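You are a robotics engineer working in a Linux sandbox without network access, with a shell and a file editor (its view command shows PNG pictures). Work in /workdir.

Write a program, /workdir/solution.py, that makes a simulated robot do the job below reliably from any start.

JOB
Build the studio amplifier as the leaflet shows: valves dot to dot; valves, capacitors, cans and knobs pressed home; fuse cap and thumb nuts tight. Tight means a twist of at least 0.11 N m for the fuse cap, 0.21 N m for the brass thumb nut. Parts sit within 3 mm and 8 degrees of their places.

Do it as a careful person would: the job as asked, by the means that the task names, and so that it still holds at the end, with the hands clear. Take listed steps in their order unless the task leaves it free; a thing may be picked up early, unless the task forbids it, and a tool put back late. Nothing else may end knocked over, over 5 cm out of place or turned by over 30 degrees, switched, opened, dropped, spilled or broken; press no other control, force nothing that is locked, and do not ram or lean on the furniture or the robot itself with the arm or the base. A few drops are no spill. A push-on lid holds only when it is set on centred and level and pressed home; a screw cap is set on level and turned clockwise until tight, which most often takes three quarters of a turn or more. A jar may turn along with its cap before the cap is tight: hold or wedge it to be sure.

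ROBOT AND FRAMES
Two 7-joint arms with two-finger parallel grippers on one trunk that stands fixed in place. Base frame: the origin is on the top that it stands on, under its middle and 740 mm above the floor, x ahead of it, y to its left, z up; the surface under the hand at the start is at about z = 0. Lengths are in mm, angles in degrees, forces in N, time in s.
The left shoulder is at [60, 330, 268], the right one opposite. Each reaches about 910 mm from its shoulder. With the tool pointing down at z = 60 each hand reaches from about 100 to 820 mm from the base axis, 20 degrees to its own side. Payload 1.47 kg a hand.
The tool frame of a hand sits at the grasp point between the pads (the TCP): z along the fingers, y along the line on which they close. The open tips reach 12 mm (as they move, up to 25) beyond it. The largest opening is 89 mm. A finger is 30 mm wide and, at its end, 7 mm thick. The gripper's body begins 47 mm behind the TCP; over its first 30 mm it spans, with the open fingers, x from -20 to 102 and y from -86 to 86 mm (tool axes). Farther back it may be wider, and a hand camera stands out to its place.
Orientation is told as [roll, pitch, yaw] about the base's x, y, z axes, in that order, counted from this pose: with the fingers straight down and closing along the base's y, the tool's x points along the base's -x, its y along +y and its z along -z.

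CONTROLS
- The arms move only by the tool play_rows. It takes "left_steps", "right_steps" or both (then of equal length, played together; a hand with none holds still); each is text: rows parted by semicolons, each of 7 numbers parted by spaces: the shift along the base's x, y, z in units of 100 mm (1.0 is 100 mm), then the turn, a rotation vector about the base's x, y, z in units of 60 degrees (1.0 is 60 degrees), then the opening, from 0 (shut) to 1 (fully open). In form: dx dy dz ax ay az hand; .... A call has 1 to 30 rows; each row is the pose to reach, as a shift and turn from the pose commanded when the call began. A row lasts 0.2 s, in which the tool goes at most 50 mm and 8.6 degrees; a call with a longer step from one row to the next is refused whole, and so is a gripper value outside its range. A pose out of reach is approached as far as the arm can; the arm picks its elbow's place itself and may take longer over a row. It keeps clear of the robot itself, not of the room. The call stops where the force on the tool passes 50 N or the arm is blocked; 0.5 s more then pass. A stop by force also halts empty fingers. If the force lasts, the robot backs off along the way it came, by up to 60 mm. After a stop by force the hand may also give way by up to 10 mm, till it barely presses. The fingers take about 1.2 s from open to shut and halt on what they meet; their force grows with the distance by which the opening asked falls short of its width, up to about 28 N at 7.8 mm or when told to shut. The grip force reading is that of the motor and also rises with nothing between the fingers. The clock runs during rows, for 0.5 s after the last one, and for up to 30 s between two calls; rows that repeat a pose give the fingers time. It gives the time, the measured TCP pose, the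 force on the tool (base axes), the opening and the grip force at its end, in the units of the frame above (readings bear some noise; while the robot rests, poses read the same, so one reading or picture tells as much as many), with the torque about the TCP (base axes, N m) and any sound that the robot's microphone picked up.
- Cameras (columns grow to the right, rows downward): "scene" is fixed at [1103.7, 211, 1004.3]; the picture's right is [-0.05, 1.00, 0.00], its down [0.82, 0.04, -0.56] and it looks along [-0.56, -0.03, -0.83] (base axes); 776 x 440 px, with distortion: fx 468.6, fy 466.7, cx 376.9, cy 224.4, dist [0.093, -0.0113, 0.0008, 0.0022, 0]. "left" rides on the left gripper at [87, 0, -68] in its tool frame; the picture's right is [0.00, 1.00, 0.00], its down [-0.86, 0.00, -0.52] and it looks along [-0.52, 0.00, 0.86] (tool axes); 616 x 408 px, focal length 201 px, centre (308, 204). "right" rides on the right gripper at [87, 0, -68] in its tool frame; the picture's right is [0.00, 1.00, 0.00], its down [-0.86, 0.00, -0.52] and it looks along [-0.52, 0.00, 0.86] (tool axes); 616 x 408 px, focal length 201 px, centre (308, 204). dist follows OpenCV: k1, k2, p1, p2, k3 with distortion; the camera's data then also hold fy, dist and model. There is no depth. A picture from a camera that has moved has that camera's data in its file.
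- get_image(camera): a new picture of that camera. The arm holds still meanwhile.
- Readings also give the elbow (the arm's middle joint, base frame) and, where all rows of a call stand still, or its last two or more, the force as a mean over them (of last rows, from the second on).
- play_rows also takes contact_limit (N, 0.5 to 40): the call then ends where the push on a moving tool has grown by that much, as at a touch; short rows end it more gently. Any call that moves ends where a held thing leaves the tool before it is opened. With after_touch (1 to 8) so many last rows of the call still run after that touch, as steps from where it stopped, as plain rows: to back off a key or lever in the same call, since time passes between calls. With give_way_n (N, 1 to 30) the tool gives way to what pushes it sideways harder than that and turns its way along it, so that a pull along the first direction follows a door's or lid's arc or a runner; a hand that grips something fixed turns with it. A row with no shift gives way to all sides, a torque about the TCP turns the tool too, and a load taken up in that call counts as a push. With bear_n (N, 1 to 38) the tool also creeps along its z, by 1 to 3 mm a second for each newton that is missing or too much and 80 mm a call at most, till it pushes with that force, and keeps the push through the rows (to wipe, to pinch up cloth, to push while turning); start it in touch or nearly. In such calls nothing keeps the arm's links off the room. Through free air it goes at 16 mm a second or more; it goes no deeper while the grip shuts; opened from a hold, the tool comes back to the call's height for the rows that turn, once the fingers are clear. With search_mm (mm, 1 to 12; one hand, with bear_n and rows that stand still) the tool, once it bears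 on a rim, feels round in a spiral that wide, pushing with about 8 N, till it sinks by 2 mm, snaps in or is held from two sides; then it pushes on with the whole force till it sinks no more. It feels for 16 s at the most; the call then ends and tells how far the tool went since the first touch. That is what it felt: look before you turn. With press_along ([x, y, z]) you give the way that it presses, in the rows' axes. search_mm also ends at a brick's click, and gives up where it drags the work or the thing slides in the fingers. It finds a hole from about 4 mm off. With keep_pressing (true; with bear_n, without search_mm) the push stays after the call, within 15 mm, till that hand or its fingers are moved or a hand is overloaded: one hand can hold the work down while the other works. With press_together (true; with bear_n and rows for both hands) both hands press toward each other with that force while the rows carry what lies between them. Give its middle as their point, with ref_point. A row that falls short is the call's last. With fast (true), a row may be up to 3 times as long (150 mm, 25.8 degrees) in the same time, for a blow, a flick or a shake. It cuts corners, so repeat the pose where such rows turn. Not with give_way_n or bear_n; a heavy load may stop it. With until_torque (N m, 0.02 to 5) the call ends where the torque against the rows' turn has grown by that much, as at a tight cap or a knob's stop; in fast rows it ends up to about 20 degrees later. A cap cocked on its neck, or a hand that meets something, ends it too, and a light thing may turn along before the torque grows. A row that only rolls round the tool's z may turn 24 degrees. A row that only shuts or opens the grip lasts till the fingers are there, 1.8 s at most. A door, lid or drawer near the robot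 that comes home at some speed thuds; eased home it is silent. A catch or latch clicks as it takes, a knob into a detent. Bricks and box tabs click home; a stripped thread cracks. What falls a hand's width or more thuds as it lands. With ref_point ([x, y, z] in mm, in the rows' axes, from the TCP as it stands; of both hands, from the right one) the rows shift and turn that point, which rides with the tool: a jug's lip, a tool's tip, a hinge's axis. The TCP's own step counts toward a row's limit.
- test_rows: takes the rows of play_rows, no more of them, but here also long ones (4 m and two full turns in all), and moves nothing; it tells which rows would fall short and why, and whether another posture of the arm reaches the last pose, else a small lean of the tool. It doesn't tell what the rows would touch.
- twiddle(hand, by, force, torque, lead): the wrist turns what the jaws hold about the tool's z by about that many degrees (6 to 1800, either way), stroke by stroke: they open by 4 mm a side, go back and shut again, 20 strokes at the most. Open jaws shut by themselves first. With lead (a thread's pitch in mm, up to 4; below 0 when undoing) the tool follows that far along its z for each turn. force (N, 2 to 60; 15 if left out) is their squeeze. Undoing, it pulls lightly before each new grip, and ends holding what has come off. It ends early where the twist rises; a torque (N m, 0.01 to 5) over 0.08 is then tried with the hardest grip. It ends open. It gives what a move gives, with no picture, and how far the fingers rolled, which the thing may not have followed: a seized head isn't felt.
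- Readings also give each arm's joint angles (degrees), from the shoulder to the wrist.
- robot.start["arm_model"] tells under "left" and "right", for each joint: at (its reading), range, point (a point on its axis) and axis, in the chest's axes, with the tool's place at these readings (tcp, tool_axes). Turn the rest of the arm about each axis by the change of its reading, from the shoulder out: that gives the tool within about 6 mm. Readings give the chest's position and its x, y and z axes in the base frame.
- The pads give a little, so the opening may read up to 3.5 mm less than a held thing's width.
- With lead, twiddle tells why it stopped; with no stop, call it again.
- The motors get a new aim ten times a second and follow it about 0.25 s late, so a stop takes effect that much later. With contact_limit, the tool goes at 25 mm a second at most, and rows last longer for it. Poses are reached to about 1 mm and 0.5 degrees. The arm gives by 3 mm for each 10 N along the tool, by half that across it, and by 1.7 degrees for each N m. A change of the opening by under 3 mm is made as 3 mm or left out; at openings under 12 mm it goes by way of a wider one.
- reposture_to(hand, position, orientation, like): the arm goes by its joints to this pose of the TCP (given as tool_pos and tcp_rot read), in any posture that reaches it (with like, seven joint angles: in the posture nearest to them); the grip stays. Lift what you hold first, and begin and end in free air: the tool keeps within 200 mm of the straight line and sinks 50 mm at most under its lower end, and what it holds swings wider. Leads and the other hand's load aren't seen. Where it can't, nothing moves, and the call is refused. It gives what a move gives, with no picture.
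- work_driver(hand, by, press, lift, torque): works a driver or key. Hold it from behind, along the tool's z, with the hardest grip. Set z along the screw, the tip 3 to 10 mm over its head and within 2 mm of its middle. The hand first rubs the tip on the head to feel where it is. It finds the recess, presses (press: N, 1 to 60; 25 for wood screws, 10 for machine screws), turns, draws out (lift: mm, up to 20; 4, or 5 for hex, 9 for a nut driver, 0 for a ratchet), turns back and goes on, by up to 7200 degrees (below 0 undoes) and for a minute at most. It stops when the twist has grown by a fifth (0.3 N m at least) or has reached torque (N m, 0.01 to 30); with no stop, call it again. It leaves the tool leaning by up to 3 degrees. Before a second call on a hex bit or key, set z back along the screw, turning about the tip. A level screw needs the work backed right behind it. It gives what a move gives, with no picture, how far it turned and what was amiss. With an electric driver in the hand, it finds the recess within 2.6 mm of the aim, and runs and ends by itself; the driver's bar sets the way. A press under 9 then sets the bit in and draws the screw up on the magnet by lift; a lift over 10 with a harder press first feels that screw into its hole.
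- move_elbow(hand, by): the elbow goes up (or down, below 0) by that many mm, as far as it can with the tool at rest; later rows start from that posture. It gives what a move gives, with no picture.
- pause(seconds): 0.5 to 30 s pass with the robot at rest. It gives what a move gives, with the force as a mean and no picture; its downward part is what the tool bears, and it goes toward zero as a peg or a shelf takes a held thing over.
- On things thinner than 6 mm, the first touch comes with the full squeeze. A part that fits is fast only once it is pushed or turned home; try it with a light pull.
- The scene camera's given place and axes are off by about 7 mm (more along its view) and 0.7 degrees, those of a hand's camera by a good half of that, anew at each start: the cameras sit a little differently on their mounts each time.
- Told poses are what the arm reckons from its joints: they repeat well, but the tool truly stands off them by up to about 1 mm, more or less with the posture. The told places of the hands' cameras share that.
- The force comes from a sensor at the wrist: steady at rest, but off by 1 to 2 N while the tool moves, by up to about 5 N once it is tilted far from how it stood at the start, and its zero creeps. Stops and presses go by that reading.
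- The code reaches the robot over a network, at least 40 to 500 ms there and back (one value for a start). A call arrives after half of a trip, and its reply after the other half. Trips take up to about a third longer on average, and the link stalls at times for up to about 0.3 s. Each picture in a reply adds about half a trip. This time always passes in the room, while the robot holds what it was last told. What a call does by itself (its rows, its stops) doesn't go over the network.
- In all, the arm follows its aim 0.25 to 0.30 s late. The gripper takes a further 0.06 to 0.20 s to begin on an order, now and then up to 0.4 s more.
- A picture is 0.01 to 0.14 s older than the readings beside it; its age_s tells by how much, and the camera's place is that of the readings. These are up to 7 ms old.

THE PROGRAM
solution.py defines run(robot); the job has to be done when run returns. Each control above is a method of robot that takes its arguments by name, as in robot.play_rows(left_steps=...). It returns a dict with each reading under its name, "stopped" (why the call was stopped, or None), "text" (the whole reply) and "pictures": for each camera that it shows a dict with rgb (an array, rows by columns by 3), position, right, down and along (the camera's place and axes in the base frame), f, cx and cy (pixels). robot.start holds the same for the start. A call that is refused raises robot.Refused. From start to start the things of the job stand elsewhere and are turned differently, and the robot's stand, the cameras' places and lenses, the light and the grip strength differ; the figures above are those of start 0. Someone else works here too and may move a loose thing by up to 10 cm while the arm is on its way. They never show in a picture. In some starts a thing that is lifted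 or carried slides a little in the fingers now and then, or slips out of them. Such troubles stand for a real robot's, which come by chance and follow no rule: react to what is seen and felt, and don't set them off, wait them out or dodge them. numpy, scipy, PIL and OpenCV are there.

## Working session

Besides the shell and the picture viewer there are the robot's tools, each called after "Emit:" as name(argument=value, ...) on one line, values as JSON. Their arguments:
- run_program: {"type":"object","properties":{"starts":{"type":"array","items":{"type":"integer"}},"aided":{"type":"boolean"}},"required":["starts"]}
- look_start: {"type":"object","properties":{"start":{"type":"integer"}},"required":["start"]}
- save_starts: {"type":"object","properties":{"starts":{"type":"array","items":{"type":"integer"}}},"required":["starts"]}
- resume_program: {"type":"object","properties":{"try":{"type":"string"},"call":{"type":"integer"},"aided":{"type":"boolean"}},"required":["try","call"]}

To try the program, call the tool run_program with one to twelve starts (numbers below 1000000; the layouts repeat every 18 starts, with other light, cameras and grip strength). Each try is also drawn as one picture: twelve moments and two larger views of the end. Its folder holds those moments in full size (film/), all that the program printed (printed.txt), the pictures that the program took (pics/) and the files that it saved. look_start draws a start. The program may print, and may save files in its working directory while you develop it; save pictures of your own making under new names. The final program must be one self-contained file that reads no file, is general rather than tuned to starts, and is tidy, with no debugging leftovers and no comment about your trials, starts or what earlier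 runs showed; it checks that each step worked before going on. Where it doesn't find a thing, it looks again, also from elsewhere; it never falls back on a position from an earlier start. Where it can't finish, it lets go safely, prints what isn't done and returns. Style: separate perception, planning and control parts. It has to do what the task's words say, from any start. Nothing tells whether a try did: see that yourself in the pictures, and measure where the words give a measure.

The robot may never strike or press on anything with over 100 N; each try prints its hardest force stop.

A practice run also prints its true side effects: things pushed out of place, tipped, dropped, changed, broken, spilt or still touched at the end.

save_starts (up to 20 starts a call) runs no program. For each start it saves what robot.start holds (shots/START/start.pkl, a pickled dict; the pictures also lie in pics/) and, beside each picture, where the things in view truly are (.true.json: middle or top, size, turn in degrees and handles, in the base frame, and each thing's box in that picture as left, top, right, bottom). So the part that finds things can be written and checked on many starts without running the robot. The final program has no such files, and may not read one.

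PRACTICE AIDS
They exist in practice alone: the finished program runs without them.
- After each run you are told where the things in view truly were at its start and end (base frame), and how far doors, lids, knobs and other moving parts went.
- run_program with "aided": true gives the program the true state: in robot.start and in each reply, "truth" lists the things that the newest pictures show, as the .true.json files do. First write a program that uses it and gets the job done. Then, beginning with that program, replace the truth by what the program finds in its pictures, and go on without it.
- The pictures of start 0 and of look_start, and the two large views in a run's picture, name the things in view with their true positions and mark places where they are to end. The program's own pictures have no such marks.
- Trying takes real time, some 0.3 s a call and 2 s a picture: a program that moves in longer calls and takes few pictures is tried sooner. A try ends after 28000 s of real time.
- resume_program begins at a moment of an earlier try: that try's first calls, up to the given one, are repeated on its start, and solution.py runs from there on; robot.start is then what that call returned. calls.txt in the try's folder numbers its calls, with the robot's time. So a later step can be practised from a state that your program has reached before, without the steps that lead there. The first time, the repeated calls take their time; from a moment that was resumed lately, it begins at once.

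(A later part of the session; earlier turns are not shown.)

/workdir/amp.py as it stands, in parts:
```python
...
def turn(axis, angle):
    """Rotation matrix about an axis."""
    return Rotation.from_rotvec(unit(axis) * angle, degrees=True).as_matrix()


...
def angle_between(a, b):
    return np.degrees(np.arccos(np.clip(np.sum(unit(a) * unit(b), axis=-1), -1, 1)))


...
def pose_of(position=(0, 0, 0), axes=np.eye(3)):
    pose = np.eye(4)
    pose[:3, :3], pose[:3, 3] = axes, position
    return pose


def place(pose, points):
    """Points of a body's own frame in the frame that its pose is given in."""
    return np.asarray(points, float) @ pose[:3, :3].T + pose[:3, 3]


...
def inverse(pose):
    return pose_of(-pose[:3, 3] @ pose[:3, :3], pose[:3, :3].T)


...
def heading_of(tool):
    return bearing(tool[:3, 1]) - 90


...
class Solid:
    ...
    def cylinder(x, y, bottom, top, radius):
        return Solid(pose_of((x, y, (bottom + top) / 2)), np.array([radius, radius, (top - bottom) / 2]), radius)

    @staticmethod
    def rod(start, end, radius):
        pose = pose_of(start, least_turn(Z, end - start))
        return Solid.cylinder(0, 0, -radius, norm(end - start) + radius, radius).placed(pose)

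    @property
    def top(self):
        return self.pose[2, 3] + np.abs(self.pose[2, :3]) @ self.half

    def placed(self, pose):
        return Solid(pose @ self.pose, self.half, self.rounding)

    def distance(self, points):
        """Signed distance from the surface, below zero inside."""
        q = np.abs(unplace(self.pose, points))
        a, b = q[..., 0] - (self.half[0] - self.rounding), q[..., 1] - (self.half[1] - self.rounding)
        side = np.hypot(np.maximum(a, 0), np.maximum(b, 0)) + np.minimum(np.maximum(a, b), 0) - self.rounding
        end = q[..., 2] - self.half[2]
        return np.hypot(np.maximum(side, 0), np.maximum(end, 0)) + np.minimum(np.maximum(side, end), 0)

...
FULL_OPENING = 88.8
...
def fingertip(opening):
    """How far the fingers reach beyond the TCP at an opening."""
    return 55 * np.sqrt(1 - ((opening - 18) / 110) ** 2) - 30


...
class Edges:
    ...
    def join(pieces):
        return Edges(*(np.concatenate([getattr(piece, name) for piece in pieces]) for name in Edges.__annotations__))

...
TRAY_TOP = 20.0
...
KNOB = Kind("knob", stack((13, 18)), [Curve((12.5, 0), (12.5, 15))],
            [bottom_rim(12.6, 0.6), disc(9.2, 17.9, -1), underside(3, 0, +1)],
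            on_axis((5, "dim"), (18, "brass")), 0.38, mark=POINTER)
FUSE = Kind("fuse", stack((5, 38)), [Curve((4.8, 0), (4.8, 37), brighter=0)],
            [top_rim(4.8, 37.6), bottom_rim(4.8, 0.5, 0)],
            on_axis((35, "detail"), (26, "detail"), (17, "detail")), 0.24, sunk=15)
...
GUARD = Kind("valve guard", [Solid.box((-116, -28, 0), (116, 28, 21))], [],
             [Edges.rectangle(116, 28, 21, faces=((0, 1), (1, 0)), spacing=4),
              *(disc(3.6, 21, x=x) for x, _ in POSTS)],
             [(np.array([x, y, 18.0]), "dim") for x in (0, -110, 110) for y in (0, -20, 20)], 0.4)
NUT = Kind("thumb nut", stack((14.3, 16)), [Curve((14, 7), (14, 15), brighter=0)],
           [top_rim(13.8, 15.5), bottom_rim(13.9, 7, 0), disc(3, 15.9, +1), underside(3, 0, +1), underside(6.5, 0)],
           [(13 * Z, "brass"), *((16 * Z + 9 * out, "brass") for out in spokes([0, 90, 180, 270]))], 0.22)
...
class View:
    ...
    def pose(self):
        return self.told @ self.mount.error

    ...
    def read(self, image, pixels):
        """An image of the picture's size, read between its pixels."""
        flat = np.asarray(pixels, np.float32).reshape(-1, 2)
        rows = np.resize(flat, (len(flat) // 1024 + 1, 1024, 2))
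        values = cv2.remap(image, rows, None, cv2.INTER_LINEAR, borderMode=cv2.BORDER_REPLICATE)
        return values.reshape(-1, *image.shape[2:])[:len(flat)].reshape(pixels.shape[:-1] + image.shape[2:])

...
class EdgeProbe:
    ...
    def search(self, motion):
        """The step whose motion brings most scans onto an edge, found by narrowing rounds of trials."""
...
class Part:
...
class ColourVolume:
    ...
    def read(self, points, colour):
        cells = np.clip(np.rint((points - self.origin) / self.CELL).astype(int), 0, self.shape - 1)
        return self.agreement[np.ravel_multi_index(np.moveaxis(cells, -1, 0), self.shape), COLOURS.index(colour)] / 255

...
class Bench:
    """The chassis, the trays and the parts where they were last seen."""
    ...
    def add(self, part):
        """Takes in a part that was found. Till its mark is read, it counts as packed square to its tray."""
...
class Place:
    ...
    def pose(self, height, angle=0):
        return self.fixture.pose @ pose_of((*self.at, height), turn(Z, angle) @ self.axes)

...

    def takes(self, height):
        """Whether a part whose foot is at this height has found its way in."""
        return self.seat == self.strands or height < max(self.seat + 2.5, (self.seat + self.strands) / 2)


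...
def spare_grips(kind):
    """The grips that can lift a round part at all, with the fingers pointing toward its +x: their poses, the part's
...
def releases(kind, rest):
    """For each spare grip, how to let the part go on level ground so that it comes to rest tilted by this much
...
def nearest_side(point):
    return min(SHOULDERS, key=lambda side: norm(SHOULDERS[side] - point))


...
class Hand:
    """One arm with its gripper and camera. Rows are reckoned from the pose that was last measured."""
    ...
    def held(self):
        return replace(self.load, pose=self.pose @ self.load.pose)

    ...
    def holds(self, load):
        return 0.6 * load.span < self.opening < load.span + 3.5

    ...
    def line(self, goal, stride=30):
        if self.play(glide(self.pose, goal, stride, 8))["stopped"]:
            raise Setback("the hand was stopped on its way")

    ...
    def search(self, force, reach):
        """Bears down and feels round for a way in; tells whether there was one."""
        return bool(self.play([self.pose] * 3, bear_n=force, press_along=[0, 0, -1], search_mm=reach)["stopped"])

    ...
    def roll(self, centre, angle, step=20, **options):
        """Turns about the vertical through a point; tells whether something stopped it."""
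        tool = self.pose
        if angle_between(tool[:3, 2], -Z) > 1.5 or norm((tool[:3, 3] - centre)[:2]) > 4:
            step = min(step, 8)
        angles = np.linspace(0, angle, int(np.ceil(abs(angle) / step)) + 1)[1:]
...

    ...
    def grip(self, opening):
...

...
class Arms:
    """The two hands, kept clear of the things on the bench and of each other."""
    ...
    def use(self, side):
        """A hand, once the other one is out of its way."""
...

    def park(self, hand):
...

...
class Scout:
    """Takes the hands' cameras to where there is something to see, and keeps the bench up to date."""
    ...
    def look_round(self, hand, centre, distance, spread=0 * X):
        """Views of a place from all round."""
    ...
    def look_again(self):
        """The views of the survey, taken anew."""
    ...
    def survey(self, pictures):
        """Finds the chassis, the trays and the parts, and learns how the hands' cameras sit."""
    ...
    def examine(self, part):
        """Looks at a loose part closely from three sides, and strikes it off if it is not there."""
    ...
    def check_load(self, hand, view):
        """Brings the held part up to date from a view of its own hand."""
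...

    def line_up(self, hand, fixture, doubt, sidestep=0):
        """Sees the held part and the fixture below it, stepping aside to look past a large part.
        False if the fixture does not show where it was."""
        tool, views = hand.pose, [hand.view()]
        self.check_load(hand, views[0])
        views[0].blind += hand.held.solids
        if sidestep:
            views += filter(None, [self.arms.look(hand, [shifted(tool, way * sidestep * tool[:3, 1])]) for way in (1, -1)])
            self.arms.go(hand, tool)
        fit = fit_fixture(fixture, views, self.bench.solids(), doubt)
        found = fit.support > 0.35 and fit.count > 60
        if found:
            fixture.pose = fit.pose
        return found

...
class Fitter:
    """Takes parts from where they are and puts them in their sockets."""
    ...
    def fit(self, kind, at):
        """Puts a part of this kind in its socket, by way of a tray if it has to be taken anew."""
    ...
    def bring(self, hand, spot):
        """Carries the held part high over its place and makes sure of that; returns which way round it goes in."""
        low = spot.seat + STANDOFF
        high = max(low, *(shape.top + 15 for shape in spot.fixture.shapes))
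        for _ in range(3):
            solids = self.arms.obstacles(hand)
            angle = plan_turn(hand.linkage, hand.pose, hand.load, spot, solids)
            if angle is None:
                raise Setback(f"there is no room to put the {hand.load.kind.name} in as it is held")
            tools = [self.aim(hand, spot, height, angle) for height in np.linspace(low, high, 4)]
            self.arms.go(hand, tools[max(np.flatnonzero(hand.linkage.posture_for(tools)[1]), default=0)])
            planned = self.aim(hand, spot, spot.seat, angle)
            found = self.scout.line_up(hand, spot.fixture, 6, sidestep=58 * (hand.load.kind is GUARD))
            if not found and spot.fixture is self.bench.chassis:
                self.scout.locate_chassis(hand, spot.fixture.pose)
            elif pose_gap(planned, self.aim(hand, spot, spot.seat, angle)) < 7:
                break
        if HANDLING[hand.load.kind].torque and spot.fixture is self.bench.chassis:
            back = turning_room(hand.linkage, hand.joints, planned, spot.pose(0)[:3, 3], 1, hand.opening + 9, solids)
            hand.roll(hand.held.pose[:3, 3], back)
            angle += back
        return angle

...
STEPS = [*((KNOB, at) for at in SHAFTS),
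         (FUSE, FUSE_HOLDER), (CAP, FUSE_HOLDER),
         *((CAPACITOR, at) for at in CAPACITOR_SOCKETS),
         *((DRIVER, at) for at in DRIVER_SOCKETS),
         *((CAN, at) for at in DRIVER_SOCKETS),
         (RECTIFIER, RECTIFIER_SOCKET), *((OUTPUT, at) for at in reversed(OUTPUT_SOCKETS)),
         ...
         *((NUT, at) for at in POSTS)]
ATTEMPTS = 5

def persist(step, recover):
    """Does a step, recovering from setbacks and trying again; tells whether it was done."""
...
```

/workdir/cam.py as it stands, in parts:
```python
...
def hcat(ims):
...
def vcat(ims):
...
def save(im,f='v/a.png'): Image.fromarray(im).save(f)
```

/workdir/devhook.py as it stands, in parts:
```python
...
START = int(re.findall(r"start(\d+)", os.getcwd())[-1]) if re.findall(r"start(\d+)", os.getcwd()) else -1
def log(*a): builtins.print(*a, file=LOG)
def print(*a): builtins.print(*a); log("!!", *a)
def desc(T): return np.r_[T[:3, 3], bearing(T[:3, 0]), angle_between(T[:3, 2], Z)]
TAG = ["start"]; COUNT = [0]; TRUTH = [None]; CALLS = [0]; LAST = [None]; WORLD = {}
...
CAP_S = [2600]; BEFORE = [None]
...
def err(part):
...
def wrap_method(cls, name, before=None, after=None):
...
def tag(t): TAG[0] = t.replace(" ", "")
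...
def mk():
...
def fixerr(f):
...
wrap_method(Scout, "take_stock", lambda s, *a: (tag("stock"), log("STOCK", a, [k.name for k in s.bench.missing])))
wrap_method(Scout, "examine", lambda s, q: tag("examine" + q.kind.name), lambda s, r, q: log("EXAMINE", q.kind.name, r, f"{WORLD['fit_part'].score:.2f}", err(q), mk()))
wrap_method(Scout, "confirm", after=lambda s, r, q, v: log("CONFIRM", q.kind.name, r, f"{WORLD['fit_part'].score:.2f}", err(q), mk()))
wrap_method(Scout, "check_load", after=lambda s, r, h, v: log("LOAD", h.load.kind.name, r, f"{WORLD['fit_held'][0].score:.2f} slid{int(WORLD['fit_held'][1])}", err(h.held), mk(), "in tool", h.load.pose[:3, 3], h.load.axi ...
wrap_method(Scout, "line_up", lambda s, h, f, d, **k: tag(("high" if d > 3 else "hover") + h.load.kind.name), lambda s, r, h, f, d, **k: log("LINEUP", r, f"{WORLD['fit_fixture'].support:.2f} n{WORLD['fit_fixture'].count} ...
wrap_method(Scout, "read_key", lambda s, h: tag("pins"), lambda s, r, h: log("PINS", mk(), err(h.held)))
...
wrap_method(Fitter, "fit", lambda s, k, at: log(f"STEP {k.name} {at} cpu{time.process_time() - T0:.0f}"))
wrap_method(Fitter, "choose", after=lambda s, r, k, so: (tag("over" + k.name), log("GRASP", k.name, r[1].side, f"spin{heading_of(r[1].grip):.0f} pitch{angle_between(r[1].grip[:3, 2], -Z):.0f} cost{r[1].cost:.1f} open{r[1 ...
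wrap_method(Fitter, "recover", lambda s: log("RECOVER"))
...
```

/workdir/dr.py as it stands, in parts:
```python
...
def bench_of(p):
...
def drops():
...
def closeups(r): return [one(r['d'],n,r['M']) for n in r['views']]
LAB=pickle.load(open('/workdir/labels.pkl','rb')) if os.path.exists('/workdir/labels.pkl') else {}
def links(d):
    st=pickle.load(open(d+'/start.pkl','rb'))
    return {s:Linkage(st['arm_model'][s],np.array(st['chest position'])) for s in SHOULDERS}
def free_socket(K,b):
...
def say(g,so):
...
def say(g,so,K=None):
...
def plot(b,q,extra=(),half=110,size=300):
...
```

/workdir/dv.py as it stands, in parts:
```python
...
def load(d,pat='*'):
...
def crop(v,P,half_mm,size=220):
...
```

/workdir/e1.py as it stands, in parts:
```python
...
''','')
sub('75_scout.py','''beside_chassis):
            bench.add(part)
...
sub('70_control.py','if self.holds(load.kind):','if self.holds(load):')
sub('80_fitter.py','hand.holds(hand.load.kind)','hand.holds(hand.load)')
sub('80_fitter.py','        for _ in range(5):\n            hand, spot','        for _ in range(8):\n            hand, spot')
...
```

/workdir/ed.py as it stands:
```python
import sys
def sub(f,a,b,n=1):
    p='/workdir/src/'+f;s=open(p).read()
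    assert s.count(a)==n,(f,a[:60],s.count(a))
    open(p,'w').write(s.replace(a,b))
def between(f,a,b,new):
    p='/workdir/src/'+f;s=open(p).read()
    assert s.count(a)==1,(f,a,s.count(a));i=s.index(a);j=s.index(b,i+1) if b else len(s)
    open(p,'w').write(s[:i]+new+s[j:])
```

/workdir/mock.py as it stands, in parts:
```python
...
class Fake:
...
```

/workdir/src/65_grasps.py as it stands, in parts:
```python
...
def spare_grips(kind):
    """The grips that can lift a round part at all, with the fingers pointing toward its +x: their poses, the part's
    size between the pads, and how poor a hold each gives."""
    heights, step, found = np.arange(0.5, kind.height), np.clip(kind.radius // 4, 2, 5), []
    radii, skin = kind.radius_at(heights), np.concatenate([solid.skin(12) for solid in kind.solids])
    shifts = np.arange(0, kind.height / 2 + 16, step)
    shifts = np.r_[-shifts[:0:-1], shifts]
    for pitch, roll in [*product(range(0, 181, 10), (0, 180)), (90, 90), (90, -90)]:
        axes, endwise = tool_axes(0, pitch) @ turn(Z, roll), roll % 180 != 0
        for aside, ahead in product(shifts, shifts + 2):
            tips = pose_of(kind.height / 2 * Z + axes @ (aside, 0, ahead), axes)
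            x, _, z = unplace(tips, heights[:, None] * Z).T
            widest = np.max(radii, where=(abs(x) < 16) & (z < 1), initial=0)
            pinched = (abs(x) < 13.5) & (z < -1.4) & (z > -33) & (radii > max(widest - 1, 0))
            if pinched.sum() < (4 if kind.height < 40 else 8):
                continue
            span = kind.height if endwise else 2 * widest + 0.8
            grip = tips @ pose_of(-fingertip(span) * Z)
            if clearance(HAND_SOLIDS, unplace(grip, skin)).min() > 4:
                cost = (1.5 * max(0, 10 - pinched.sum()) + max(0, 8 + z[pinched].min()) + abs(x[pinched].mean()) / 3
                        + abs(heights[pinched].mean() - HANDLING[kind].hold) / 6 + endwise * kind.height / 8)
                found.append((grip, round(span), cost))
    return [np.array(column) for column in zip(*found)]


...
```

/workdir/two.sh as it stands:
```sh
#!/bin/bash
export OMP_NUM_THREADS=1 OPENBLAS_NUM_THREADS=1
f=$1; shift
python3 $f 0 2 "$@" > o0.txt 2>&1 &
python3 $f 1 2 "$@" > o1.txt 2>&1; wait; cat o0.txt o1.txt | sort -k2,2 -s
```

```bash
cd /workdir && export OMP_NUM_THREADS=1 OPENBLAS_NUM_THREADS=1 && cat > mock2.py <<'E'
"recovery chains in the kinematic stand-in"
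import sys;ARGS=sys.argv[1:];sys.argv=sys.argv[:1]
from mock import *
from dr import drops,LAB,bench_of,closeups,links,free_socket,say
def chain(name,b,L,st,q):
    K=q.kind;R=Fake(st,L);arms=Arms(R,b);sc=Scout(arms,b);F=Fitter(arms,sc,b);out=[];t0=time.time()
    for p in b.loose:
        if p.kind is K: p.kind=replace(K)
    b.add(q);so=free_socket(K,b)
    def view(h,p=None): R.pics+=1;R.t+=.4;return type("V",(),dict(blind=[]))()
    Hand.view=view;amp.fit_part=lambda p,*a:replace(p,score=1);amp.read_mark=lambda *a:0
    sc.confirm=lambda *a:True;sc.check_load=lambda *a:True;sc.line_up=lambda h,*a,**k:h.view() is not None
    sc.take_stock=lambda *a:None
    pick=F.pick
    def mypick(h,p,g): R.width=replace(p,pose=inverse(g.grip)).span;pick(h,p,g)
    F.pick=mypick
    ch=F.choose
    def choose(k,s):
        r=ch(k,s);out.append(say(r[1],s) if hasattr(r[1],'grip') else 'SHOVE');return r
    F.choose=choose
    def touch(h,goal,f,stride=3): h.line(goal,stride);return bool(h.load) and f==3 and stride==3
    Hand.touch=touch
    def push(h,*a): h.snapped=True
    Hand.push=push;sc.read_pointer=lambda *a:0;F.screw_down=lambda *a:None
    amp.print=lambda s:out.append(s)
    ok=persist(lambda:F.fit(K,so.at),F.recover)
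    print(name,K.name[-6:].strip().replace(' ','_'),'ok' if ok else 'FAIL',f'tilt{angle_between(q.axis,Z):.0f} t{R.t:.0f} cpu{time.time()-t0:.0f}',' | '.join(o.replace('pitch','p').replace('open','o').replace('cost','c') for o in dict.fromkeys(out)),flush=True)
NUTS={'78.0':((622,253,28),180),'84.3':((586,103,8),0),'85.5':((713,403,28),180),'86.3':((744,334,28),180),'89.1':((693,333,34),90),'88.1':((500,100,64),90),'80.3':((692,177,8),180)}
jobs=[(r,None) for r in drops() if r['id'] in LAB and r['id'] not in('84.4','82.7')]+[(r,NUTS[r['id']]) for r in drops() if r['id'] in NUTS]
for r,nut in jobs[int(ARGS[0])::int(ARGS[1])]:
    if ARGS[2:] and r['id']+'n'*bool(nut) not in ARGS[2:]: continue
    b=bench_of(closeups(r)[0].p);st=pickle.load(open(r['d']+'/start.pkl','rb'))
    if nut: A=turn(Y,nut[1]);q=Part(NUT,pose_of(np.array(nut[0])-A@(8*Z),A))
    else: q=Part(r['K'],LAB[r['id']])
    chain(r['id']+'n'*bool(nut),b,links(r['d']),st,q)
E
(./two.sh mock2.py > /dev/null 2>&1 &) ; sleep 500; cat o0.txt o1.txt | cut -c1-330
```

```text
78.0 se_cap ok tilt180 t145 cpu10 l p120 o40 c13 tilt90 seat33 at[657. 216.] | l p60 o40 c11 tilt20 seat24 at[670. 233.] | l p0 o39 c0 socket
78.3 valve ok tilt0 t46 cpu1 r p0 o50 c5 socket
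78.6 knob ok tilt88 t93 cpu3 l p80 o40 c23 tilt20 seat25 at[652. 264.] | l p0 o40 c0 socket
78.8 knob ok tilt0 t56 cpu1 l p0 o40 c1 socket
79.0 fuse FAIL tilt90 t1681 cpu254 l p90 o24 c8 tilt90 seat5 at[658. 153.] | l p90 o24 c7 tilt90 seat5 at[658. 153.] | Setback: the fuse cannot be taken so that it fits.
79.2 se_cap ok tilt0 t37 cpu1 l p10 o39 c3 socket
79.4 valve ok tilt88 t103 cpu4 r p60 o48 c21 tilt0 seat20 at[190. -36.] | r p0 o59 c3 socket
79.6 knob ok tilt0 t54 cpu1 l p0 o40 c0 socket
80.0 valve ok tilt91 t145 cpu9 r p80 o42 c19 tilt90 seat34 at[187.   3.] | r p60 o42 c8 tilt0 seat20 at[208. -15.] | r p0 o43 c1 socket
80.2 knob ok tilt0 t132 cpu37 SHOVE | l p10 o40 c18 tilt0 seat20 at[749. 269.] | l p0 o40 c1 socket
80.6 fuse ok tilt0 t38 cpu0 l p0 o24 c0 socket
80.9 ld_can ok tilt91 t92 cpu3 l p50 o56 c8 tilt0 seat20 at[549. 357.] | l p0 o58 c0 socket
82.2 se_cap ok tilt91 t98 cpu2 l p50 o40 c22 tilt20 seat24 at[675. 406.] | l p0 o39 c0 socket
82.5 valve FAIL tilt85 t98 cpu33 Setback: no output valve can be got at.
82.8 guard ok tilt69 t90 cpu1 l p10 o70 c3 tilt0 seat20 at[606. 448.] | l p0 o70 c0 socket
84.0 knob ok tilt87 t103 cpu2 l p80 o40 c19 tilt20 seat28 at[727. 207.] | l p0 o40 c1 socket
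84.3 knob ok tilt0 t53 cpu1 l p0 o40 c2 socket
84.8 se_cap ok tilt90 t97 cpu2 l p70 o40 c18 tilt20 seat24 at[576. 361.] | l p0 o39 c0 socket
85.1 valve ok tilt91 t115 cpu4 l p70 o43 c31 tilt0 seat20 at[171. -42.] | r p0 o43 c1 socket
85.6 knob ok tilt0 t100 cpu4 l p0 o40 c7 tilt0 seat20 at[676. 419.] | l p0 o40 c0 socket
78.2 acitor FAIL tilt90 t122 cpu97 SHOVE | Setback: no capacitor can be got at.
78.5 valve ok tilt95 t110 cpu3 r p50 o60 c7 tilt0 seat20 at[173.  22.] | r p0 o59 c6 socket
78.7 guard FAIL tilt0 t87 cpu12 Setback: no valve guard can be got at.
78.9 ld_can ok tilt103 t132 cpu11 l p110 o49 c10 tilt90 seat42 at[235. -98.] | l p70 o56 c9 tilt0 seat20 at[652. 264.] | l p0 o58 c0 socket
79.1 ld_can ok tilt69 t101 cpu2 l p30 o56 c7 tilt0 seat20 at[726. 421.] | l p0 o58 c0 socket
79.3 knob ok tilt0 t98 cpu3 l p0 o40 c5 tilt0 seat20 at[726. 421.] | l p0 o40 c0 socket
79.5 valve ok tilt89 t130 cpu11 r p100 o51 c13 tilt90 seat38 at[210.  -7.] | r p60 o51 c7 tilt0 seat20 at[190. -36.] | r p0 o50 c6 socket
79.7 ld_can ok tilt91 t136 cpu5 l p90 o88 c14 tilt90 seat42 at[642. 380.] endwise | l p60 o56 c9 tilt0 seat20 at[594. 355.] | l p0 o58 c1 socket
80.1 valve FAIL tilt102 t50 cpu13 Setback: no output valve can be got at.
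80.3 knob ok tilt88 t101 cpu2 l p70 o40 c19 tilt20 seat26 at[749. 269.] | l p0 o40 c0 socket
80.7 guard ok tilt0 t37 cpu0 l p0 o70 c0 socket
82.0 ld_can ok tilt90 t96 cpu2 l p50 o56 c8 tilt0 seat20 at[690. 246.] | l p0 o58 c0 socket
82.3 ld_can ok tilt89 t95 cpu2 l p70 o56 c15 tilt0 seat20 at[675. 406.] | l p0 o58 c0 socket
82.6 fuse FAIL tilt90 t109 cpu74 Setback: no fuse can be got at.
82.10 valve ok tilt92 t131 cpu10 r p90 o87 c28 tilt90 seat34 at[ 317. -142.] endwise | r p60 o42 c8 tilt0 seat20 at[166.   2.] | r p0 o43 c1 socket
84.1 acitor ok tilt90 t149 cpu18 r p100 o46 c19 tilt90 seat36 at[117. -91.] | r p50 o46 c8 tilt0 seat7 at[ 331. -139.] | r p0 o47 c0 socket
84.7 ld_can ok tilt0 t40 cpu0 l p0 o58 c0 socket
85.0 valve ok tilt90 t170 cpu13 SHOVE | r p100 o51 c11 tilt90 seat38 at[247. -66.] | r p60 o51 c7 tilt0 seat20 at[170.   9.] | r p0 o50 c6 socket
85.5 se_cap ok tilt0 t40 cpu1 l p10 o39 c3 socket
85.8 ld_can ok tilt90 t96 cpu2 l p70 o56 c9 tilt0 seat20 at[603. 339.] | l p0 o58 c0 socket
86.2 acitor ok tilt0 t48 cpu1 r p0 o47 c0 socket
86.4 knob ok tilt0 t60 cpu1 l p0 o40 c1 socket
86.6 valve ok tilt92 t170 cpu26 SHOVE | r p100 o43 c23 tilt90 seat34 at[198. -10.] | r p60 o42 c8 tilt0 seat20 at[179.  11.] | r p0 o43 c1 socket
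88.1 knob FAIL tilt0 t119 cpu91 SHOVE | Setback: no knob can be got at.
88.4 valve FAIL tilt86 t101 cpu74 Setback: no output valve can be got at.
88.6 valve ok tilt91 t175 cpu9 l p90 o42 c8 tilt90 seat34 at[132. -52.] | r p60 o42 c8 tilt0 seat20 at[184.  11.] | r p0 o43 c1 socket
```

```bash
cd /workdir && sleep 120; tail -n +21 o0.txt | cut -c1-300; tail -n +27 o1.txt | cut -c1-300; export OMP_NUM_THREADS=1 OPENBLAS_NUM_THREADS=1; cat > t.py <<'E'
from dr import *
ims=[]
for r in drops():
    if r['id'] in sys.argv[1:]:
        K=r['K'];C=closeups(r);b=bench_of(C[0].p);q=Part(K,LAB[r['id']])
        im=plot(b,q,[],160,300);cv2.putText(im,f"{r['id']} {K.name[:6]}",(2,14),0,.5,(255,0,255),2)
        ims.append(hcat([im,crop(C[len(C)//2],q.middle,130,300)[0]]))
save(vcat([hcat(ims[i:i+2]) for i in range(0,len(ims),2)]))
E
python3 t.py 78.2 78.7 80.1 82.5 88.1 88.4
```

```text
88.8 knob FAIL tilt0 t1658 cpu153 l p0 o40 c0 tilt0 seat20 at[682. 255.] | Setback: the knob cannot be taken so that it fits.
89.2 valve ok tilt0 t46 cpu1 r p0 o50 c6 socket
```

View /workdir/v/a.png

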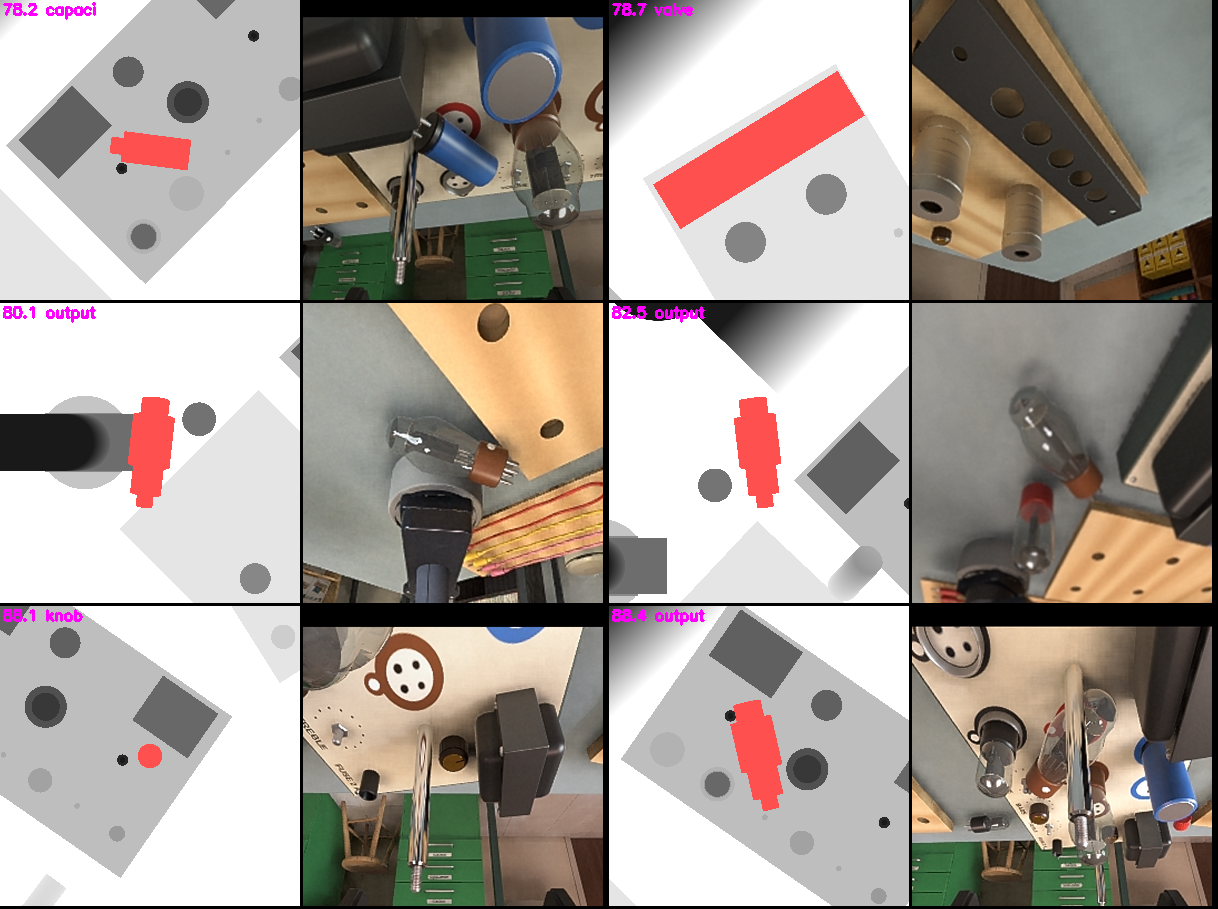

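```bash
cd /workdir && sleep 60; tail -n +23 o0.txt | cut -c1-300; tail -n +27 o1.txt | cut -c1-300; export OMP_NUM_THREADS=1 OPENBLAS_NUM_THREADS=1; cat > t.py <<'E'
from dr import *
g,sp,h=spare_grips(FUSE);t,ri,c=releases(FUSE,0)
print(len(g),np.isfinite(c).sum())
for i in np.flatnonzero(np.isfinite(c)):
    p=angle_between(g[i,:3,2],-Z)
    if p>35:
        tips=g[i]@pose_of(fingertip(10)*Z);corner=place(tips,[(15,0,0),(-15,0,0)])
        if corner[:,0].max()<3.8: print(f'pitch{p:.0f} camup{g[i,2,0]>0} hold{h[i]:.1f} rel{c[i]:.1f}',corner[corner[:,0].argmax()])
r=[r for r in drops() if r['id']=='88.8'][0];b=bench_of(closeups(r)[0].p);print([(q.kind.name,q.pose[:2,3]) for q in b.fitted],free_socket(KNOB,b).at)
E
python3 t.py
```

```text
86.5 ld_can ok tilt75 t90 cpu2 l p50 o56 c5 tilt0 seat20 at[533. 365.] | l p0 o58 c1 socket
86.7 se_cap ok tilt88 t98 cpu2 l p60 o33 c14 tilt0 seat20 at[533. 365.] | l p0 o39 c0 socket
88.2 se_cap ok tilt90 t149 cpu8 l p90 o40 c5 tilt90 seat33 at[755. 257.] endwise | l p60 o40 c9 tilt0 seat20 at[793. 282.] | l p10 o39 c3 socket
88.5 fuse ok tilt0 t37 cpu0 l p0 o24 c0 socket
88.7 valve ok tilt0 t54 cpu1 r p0 o50 c6 socket
89.1 knob ok tilt87 t97 cpu2 l p70 o40 c14 tilt20 seat26 at[707. 337.] | l p0 o40 c0 socket
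89.3 se_cap ok tilt88 t131 cpu9 l p110 o40 c5 tilt90 seat13 at[612. 100.] | l p70 o40 c10 tilt20 seat24 at[707. 337.] | l p0 o39 c0 socket
89.7 valve ok tilt91 t97 cpu4 r p50 o42 c16 tilt0 seat20 at[191. -20.] | r p0 o43 c1 socket
89.9 valve ok tilt85 t102 cpu2 r p70 o60 c9 tilt0 seat20 at[191. -20.] | r p0 o59 c6 socket
88.8 knob FAIL tilt0 t1658 cpu153 l p0 o40 c0 tilt0 seat20 at[682. 255.] | Setback: the knob cannot be taken so that it fits.
89.2 valve ok tilt0 t46 cpu1 r p0 o50 c6 socket
89.5 knob ok tilt88 t262 cpu14 l p80 o40 c25 tilt20 seat24 at[707. 337.] | Setback: there is no clear way for the hand. | l p80 o40 c28 tilt20 seat25 at[707. 337.] | SHOVE | l p60 o40 c14 tilt20 seat27 at[707. 337.] | l p20 o40 c11 socket
89.8 ld_can ok tilt89 t97 cpu2 l p70 o49 c36 tilt0 seat20 at[628. 326.] | l p0 o58 c0 socket
89.10 guard ok tilt0 t36 cpu0 l p20 o70 c7 socket
16748 2434
pitch60 camupTrue hold18.3 rel5.8 [ 3.76  0.   29.53]
[('knob', array([ 40., -68.])), ('capacitor', array([-22.,  68.])), ('driver valve', array([-70., -68.])), ('output valve', array([0., 0.]))] (-8, -68)
```

```bash
cd /workdir && export OMP_NUM_THREADS=1 OPENBLAS_NUM_THREADS=1; tail -n +32 o0.txt | cut -c1-300; tail -n +32 o1.txt | cut -c1-300; pkill -f mock2; python3 - <<'E'
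from ed import *
sub('65_grasps.py','''        for aside, ahead in product(shifts, shifts + 2):
            tips''','''        for aside, ahead in product(shifts, shifts):
            deepest = kind.radius - 1.8 - aside * axes[0, 0] - 15 * abs(axes[0, 0])      # for a part that lies flat
            ahead += deepest / axes[0, 2] % step if axes[0, 2] > 0.7 else 2
            tips''')
sub('65_grasps.py','(abs(x) < 13.5) & (z < -1.4)','(abs(x) < 14) & (z < -1)')
sub('65_grasps.py','(4 if kind.height < 40 else 8)','(3 if kind.height < 40 else 8)')
E
./mk.sh; python3 t.py; timeout 500 ./two.sh mock2.py 79.0 86.1 78.0n 84.3n 85.5n 86.3n 89.1n 88.1n 80.3n 89.5 | cut -c1-300
```

```text
17908 2638
pitch40 camupFalse hold18.2 rel2.6 [ 3.52  0.   35.03]
pitch40 camupFalse hold17.6 rel2.6 [ 3.28  0.   32.21]
pitch40 camupFalse hold20.4 rel2.6 [ 3.03  0.   29.39]
pitch40 camupTrue hold20.4 rel2.6 [ 3.03  0.   29.39]
pitch40 camupTrue hold17.6 rel2.6 [ 3.28  0.   32.21]
pitch40 camupTrue hold18.2 rel2.6 [ 3.52  0.   35.03]
pitch50 camupTrue hold19.2 rel4.0 [ 3.19  0.   25.46]
pitch50 camupTrue hold20.7 rel4.0 [ 3.19  0.   28.07]
pitch50 camupTrue hold18.5 rel4.0 [ 3.19  0.   30.68]
pitch50 camupTrue hold18.2 rel4.0 [ 3.19  0.   33.29]
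pitch50 camupTrue hold20.5 rel4.0 [ 3.19  0.   35.91]
pitch60 camupTrue hold17.1 rel5.8 [ 3.19  0.   29.86]
pitch60 camupTrue hold18.4 rel5.8 [ 3.19  0.   32.17]
pitch60 camupTrue hold18.4 rel5.8 [ 3.19  0.   34.48]
pitch60 camupTrue hold18.8 rel5.8 [ 3.19  0.   36.79]
[('knob', array([ 40., -68.])), ('capacitor', array([-22.,  68.])), ('driver valve', array([-70., -68.])), ('output valve', array([0., 0.]))] (-8, -68)
79.0 fuse ok tilt90 t139 cpu13 l p90 o24 c9 tilt90 seat5 at[658. 153.] | l p40 o24 c28 tilt0 seat20 at[691. 296.] | l p0 o24 c0 socket
86.1 fuse ok tilt89 t95 cpu3 l p40 o24 c25 tilt0 seat20 at[655. 288.] | l p0 o24 c0 socket
89.5 knob ok tilt88 t173 cpu6 l p80 o40 c24 tilt20 seat24 at[707. 337.] | Setback: there is no clear way for the hand. | l p80 o40 c31 tilt20 seat24 at[707. 337.] | l p20 o40 c11 socket
78.0n mb_nut ok tilt180 t192 cpu18 l p180 o43 c10 tilt180 seat36 at[670. 233.] | l p120 o43 c26 tilt100 seat37 at[657. 216.] | l p50 o43 c29 tilt10 seat28 at[670. 233.] | l p0 o43 c0 socket
84.3n mb_nut ok tilt0 t39 cpu1 l p0 o43 c0 socket
86.3n mb_nut ok tilt180 t177 cpu14 l p180 o43 c11 tilt180 seat36 at[533. 365.] | l p120 o43 c27 tilt100 seat37 at[675. 279.] | l p70 o43 c20 tilt10 seat24 at[655. 288.] | l p0 o43 c0 socket
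89.1n mb_nut ok tilt90 t98 cpu2 l p80 o43 c36 tilt10 seat25 at[707. 337.] | l p0 o43 c0 socket
80.3n mb_nut ok tilt180 t150 cpu8 l p120 o43 c26 tilt100 seat17 at[696. 144.] | l p70 o43 c17 tilt10 seat23 at[730. 239.] | l p0 o43 c0 socket
85.5n mb_nut ok tilt180 t139 cpu7 l p120 o43 c26 tilt100 seat37 at[712. 403.] | l p40 o43 c13 tilt10 seat23 at[676. 419.] | l p0 o43 c0 socket
88.1n mb_nut FAIL tilt90 t77 cpu157 Setback: no thumb nut can be got at.
```

```bash
cd /workdir && export OMP_NUM_THREADS=1 OPENBLAS_NUM_THREADS=1; cp exp.py exp_013.py; python3 - <<'E'
from ed import *
sub('65_grasps.py','''    def takes(self, height):
        """Whether a part whose foot is at this height has found its way in."""
        return self.seat == self.strands or height''','''    @property
    def flat(self):
        return self.seat == self.strands

    def takes(self, height):
        """Whether a part whose foot is at this height has found its way in."""
        return self.flat or height''')
between('75_scout.py','    def line_up','        views[0].blind','''    def line_up(self, hand, spot, doubt, sidestep=0):
        """Sees the held part and the fixture that is to take it, stepping aside to look past a large part.
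        False if the fixture does not show where it was."""
        tool, fixture, views = hand.pose, spot.fixture, [hand.view()]
        self.check_load(hand, views[0])
        if spot.flat:
            return True
''')
sub('80_fitter.py','line_up(hand, spot.fixture,','line_up(hand, spot,',2)
sub('90_job.py','ATTEMPTS = 5','ATTEMPTS = 7')
s=open('devhook.py').read()
s=s.replace('''lambda s, r, h, f, d, **k: log("LINEUP", r, f"{WORLD['fit_fixture'].support:.2f} n{WORLD['fit_fixture'].count}", fixerr(f)))''','''lambda s, r, h, f, d, **k: f.flat or log("LINEUP", r, f"{WORLD['fit_fixture'].support:.2f} n{WORLD['fit_fixture'].count}", fixerr(f.fixture)))''')
s=s.replace('''log("GRASP", k.name, r[1].side, f"spin{heading_of(r[1].grip):.0f} pitch{angle_between(r[1].grip[:3, 2], -Z):.0f} cost{r[1].cost:.1f} open{r[1].opening:.0f}", "socket" if r[1].place is so else r[1].place.at)))''','''log("SHOVE", k.name, r[1].side, r[1].start[:3, 3], r[1].end[:3, 3]) if isinstance(r[1], Shove) else log("GRASP", k.name, r[1].side, f"from tilt{angle_between(r[0].axis, Z):.0f} {r[0].middle} spin{heading_of(r[1].grip):.0f} pitch{angle_between(r[1].grip[:3, 2], -Z):.0f} cost{r[1].cost:.1f} open{r[1].opening:.0f}", "socket" if r[1].place is so else f"to tilt{angle_between(r[1].place.axes[:, 2], Z):.0f} seat{r[1].place.seat:.1f} {r[1].place.pose(0)[:2, 3]}")))''')
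s=s.replace('''wrap_method(Scout, "confirm"''','''_find = find_parts
def find_parts(wanted, views, *a):
    t = time.process_time(); r = _find(wanted, views, *a)
    if TAG[0] != "survey": log("SEARCH", len(views), f"cpu{time.process_time() - t:.0f}", [(q.kind.name, round(float(q.score), 2), desc(q.pose)) for q in r])
    return r
wrap_method(Scout, "confirm"''')
s=s.replace('''f"{WORLD['fit_part'].score:.2f}", err(q), mk()))
_find''','''f"{WORLD['fit_part'].score:.2f}", err(q), desc(q.pose), mk()))
_find''')
open('devhook.py','w').write(s)
E
cat > exp.py <<'E'
# ---- recovery experiment
PLANS = {90: (0, 3, 7, 15), 91: (3, 4, 9, 12), 92: (1, 5, 11, 16), 93: (3, 6, 10, 15), 94: (2, 4, 8, 13), 95: (3, 9, 12, 16),
         96: (0, 4, 5, 15), 97: (3, 7, 11, 16), 98: (1, 4, 10, 13), 99: (3, 6, 8, 15), 100: (2, 9, -10, 14, 16), 101: (3, 4, 5, 7)}
def recovery_experiment(robot):
    CAP_S[0] = 1350
    rng = np.random.default_rng(START)
    bench = Bench(); arms = Arms(robot, bench); scout = Scout(arms, bench); fitter = Fitter(arms, scout, bench)
    persist(lambda: scout.survey(robot.start["pictures"]), lambda: None)
    def take_stock(self, near=()):
        tag("stock"); log("STOCK", near, [k.name for k in bench.missing])
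        for part in [part for part in bench.loose if part.doubtful and part.kind is state["kind"]]: self.examine(part)
        if bench.missing and state["looks"] < 3:
            state["looks"] += 1; tag("again"); self.search(self.look_again(), bench.chassis.pose[:3, 3], 600)
            if bench.missing: state["looks"] += 1
        for centre in near[:1]:
            if bench.missing: self.search(self.look_round(arms.use(nearest_side(centre)), np.r_[centre[:2], TRAY_TOP], 300), centre, 220)
    Scout.take_stock = take_stock
    Fitter.screw_down = lambda self, hand, socket: hand.roll(hand.held.pose[:3, 3], -200, bear_n=4, until_torque=0.2)
    state = {}
    def hook(h, control, kw):
        key = h.side + "_steps"
        if control == "play_rows" and h.load and kw.get("fast") and not state["done"] and TAG[0].startswith("over"):
            rows = [r.split() for r in kw[key].split(";")]; n = int(state["share"] * len(rows))
            rows = rows[:n + 3]
            for r in rows[n:]: r[6] = "%.4f" % min(1, (h.opening + 25) / FULL_OPENING)
            rows += [rows[-1]] * 3
            state["done"] = True; log("DROP", h.load.kind.name)
            return {**kw, key: ";".join(" ".join(r) for r in rows[:30])}
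        return kw
    BEFORE[0] = hook
    for i in PLANS[START]:
        kind, at = STEPS[abs(i)]; state.update(kind=kind, done=i < 0, looks=0, share=rng.uniform(0.1, 0.6 if kind is GUARD else 0.95))
        spare = [q for q in bench.loose if q.kind is kind][1:]
        if i >= 0:
            for q in spare: q.kind = replace(kind); q.examined = True
            hidden = len(spare); old = Bench.missing
            Bench.missing = property(lambda b: [k for k in [kind] if not any(q.kind is kind for q in b.loose) and not any(h.load and h.holds(h.load) for h in arms.hands.values())])
        ok = persist(lambda: fitter.fit(kind, at), fitter.recover)
        log("RESULT", kind.name, ok)
        if not ok:
            for h in arms.hands.values():
                if h.load: persist(fitter.recover, lambda: None)
        if i >= 0:
            for q in spare: q.kind = kind
    for h in arms.hands.values(): persist(lambda: arms.park(h), h.withdraw)
EXPERIMENTS = {s: recovery_experiment for s in PLANS}
E
./mk.sh && cat amp.py devhook.py exp.py > solution.py && python3 -c "import solution" ; grep -n "EXAMINE" devhook.py; python3 mock.py 3
```

```text
72:wrap_method(Scout, "examine", lambda s, q: tag("examine" + q.kind.name), lambda s, r, q: log("EXAMINE", q.kind.name, r, f"{WORLD['fit_part'].score:.2f}", err(q), desc(q.pose), mk()))
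3 t1147 calls498 pics112 short0 [5, 5] [5, 5] knoR2 knoR1 knoR3 [10, 270] capR1 driR1 driR2 shiR1 recR4 outR1 [300, 290] [280, 280]
```

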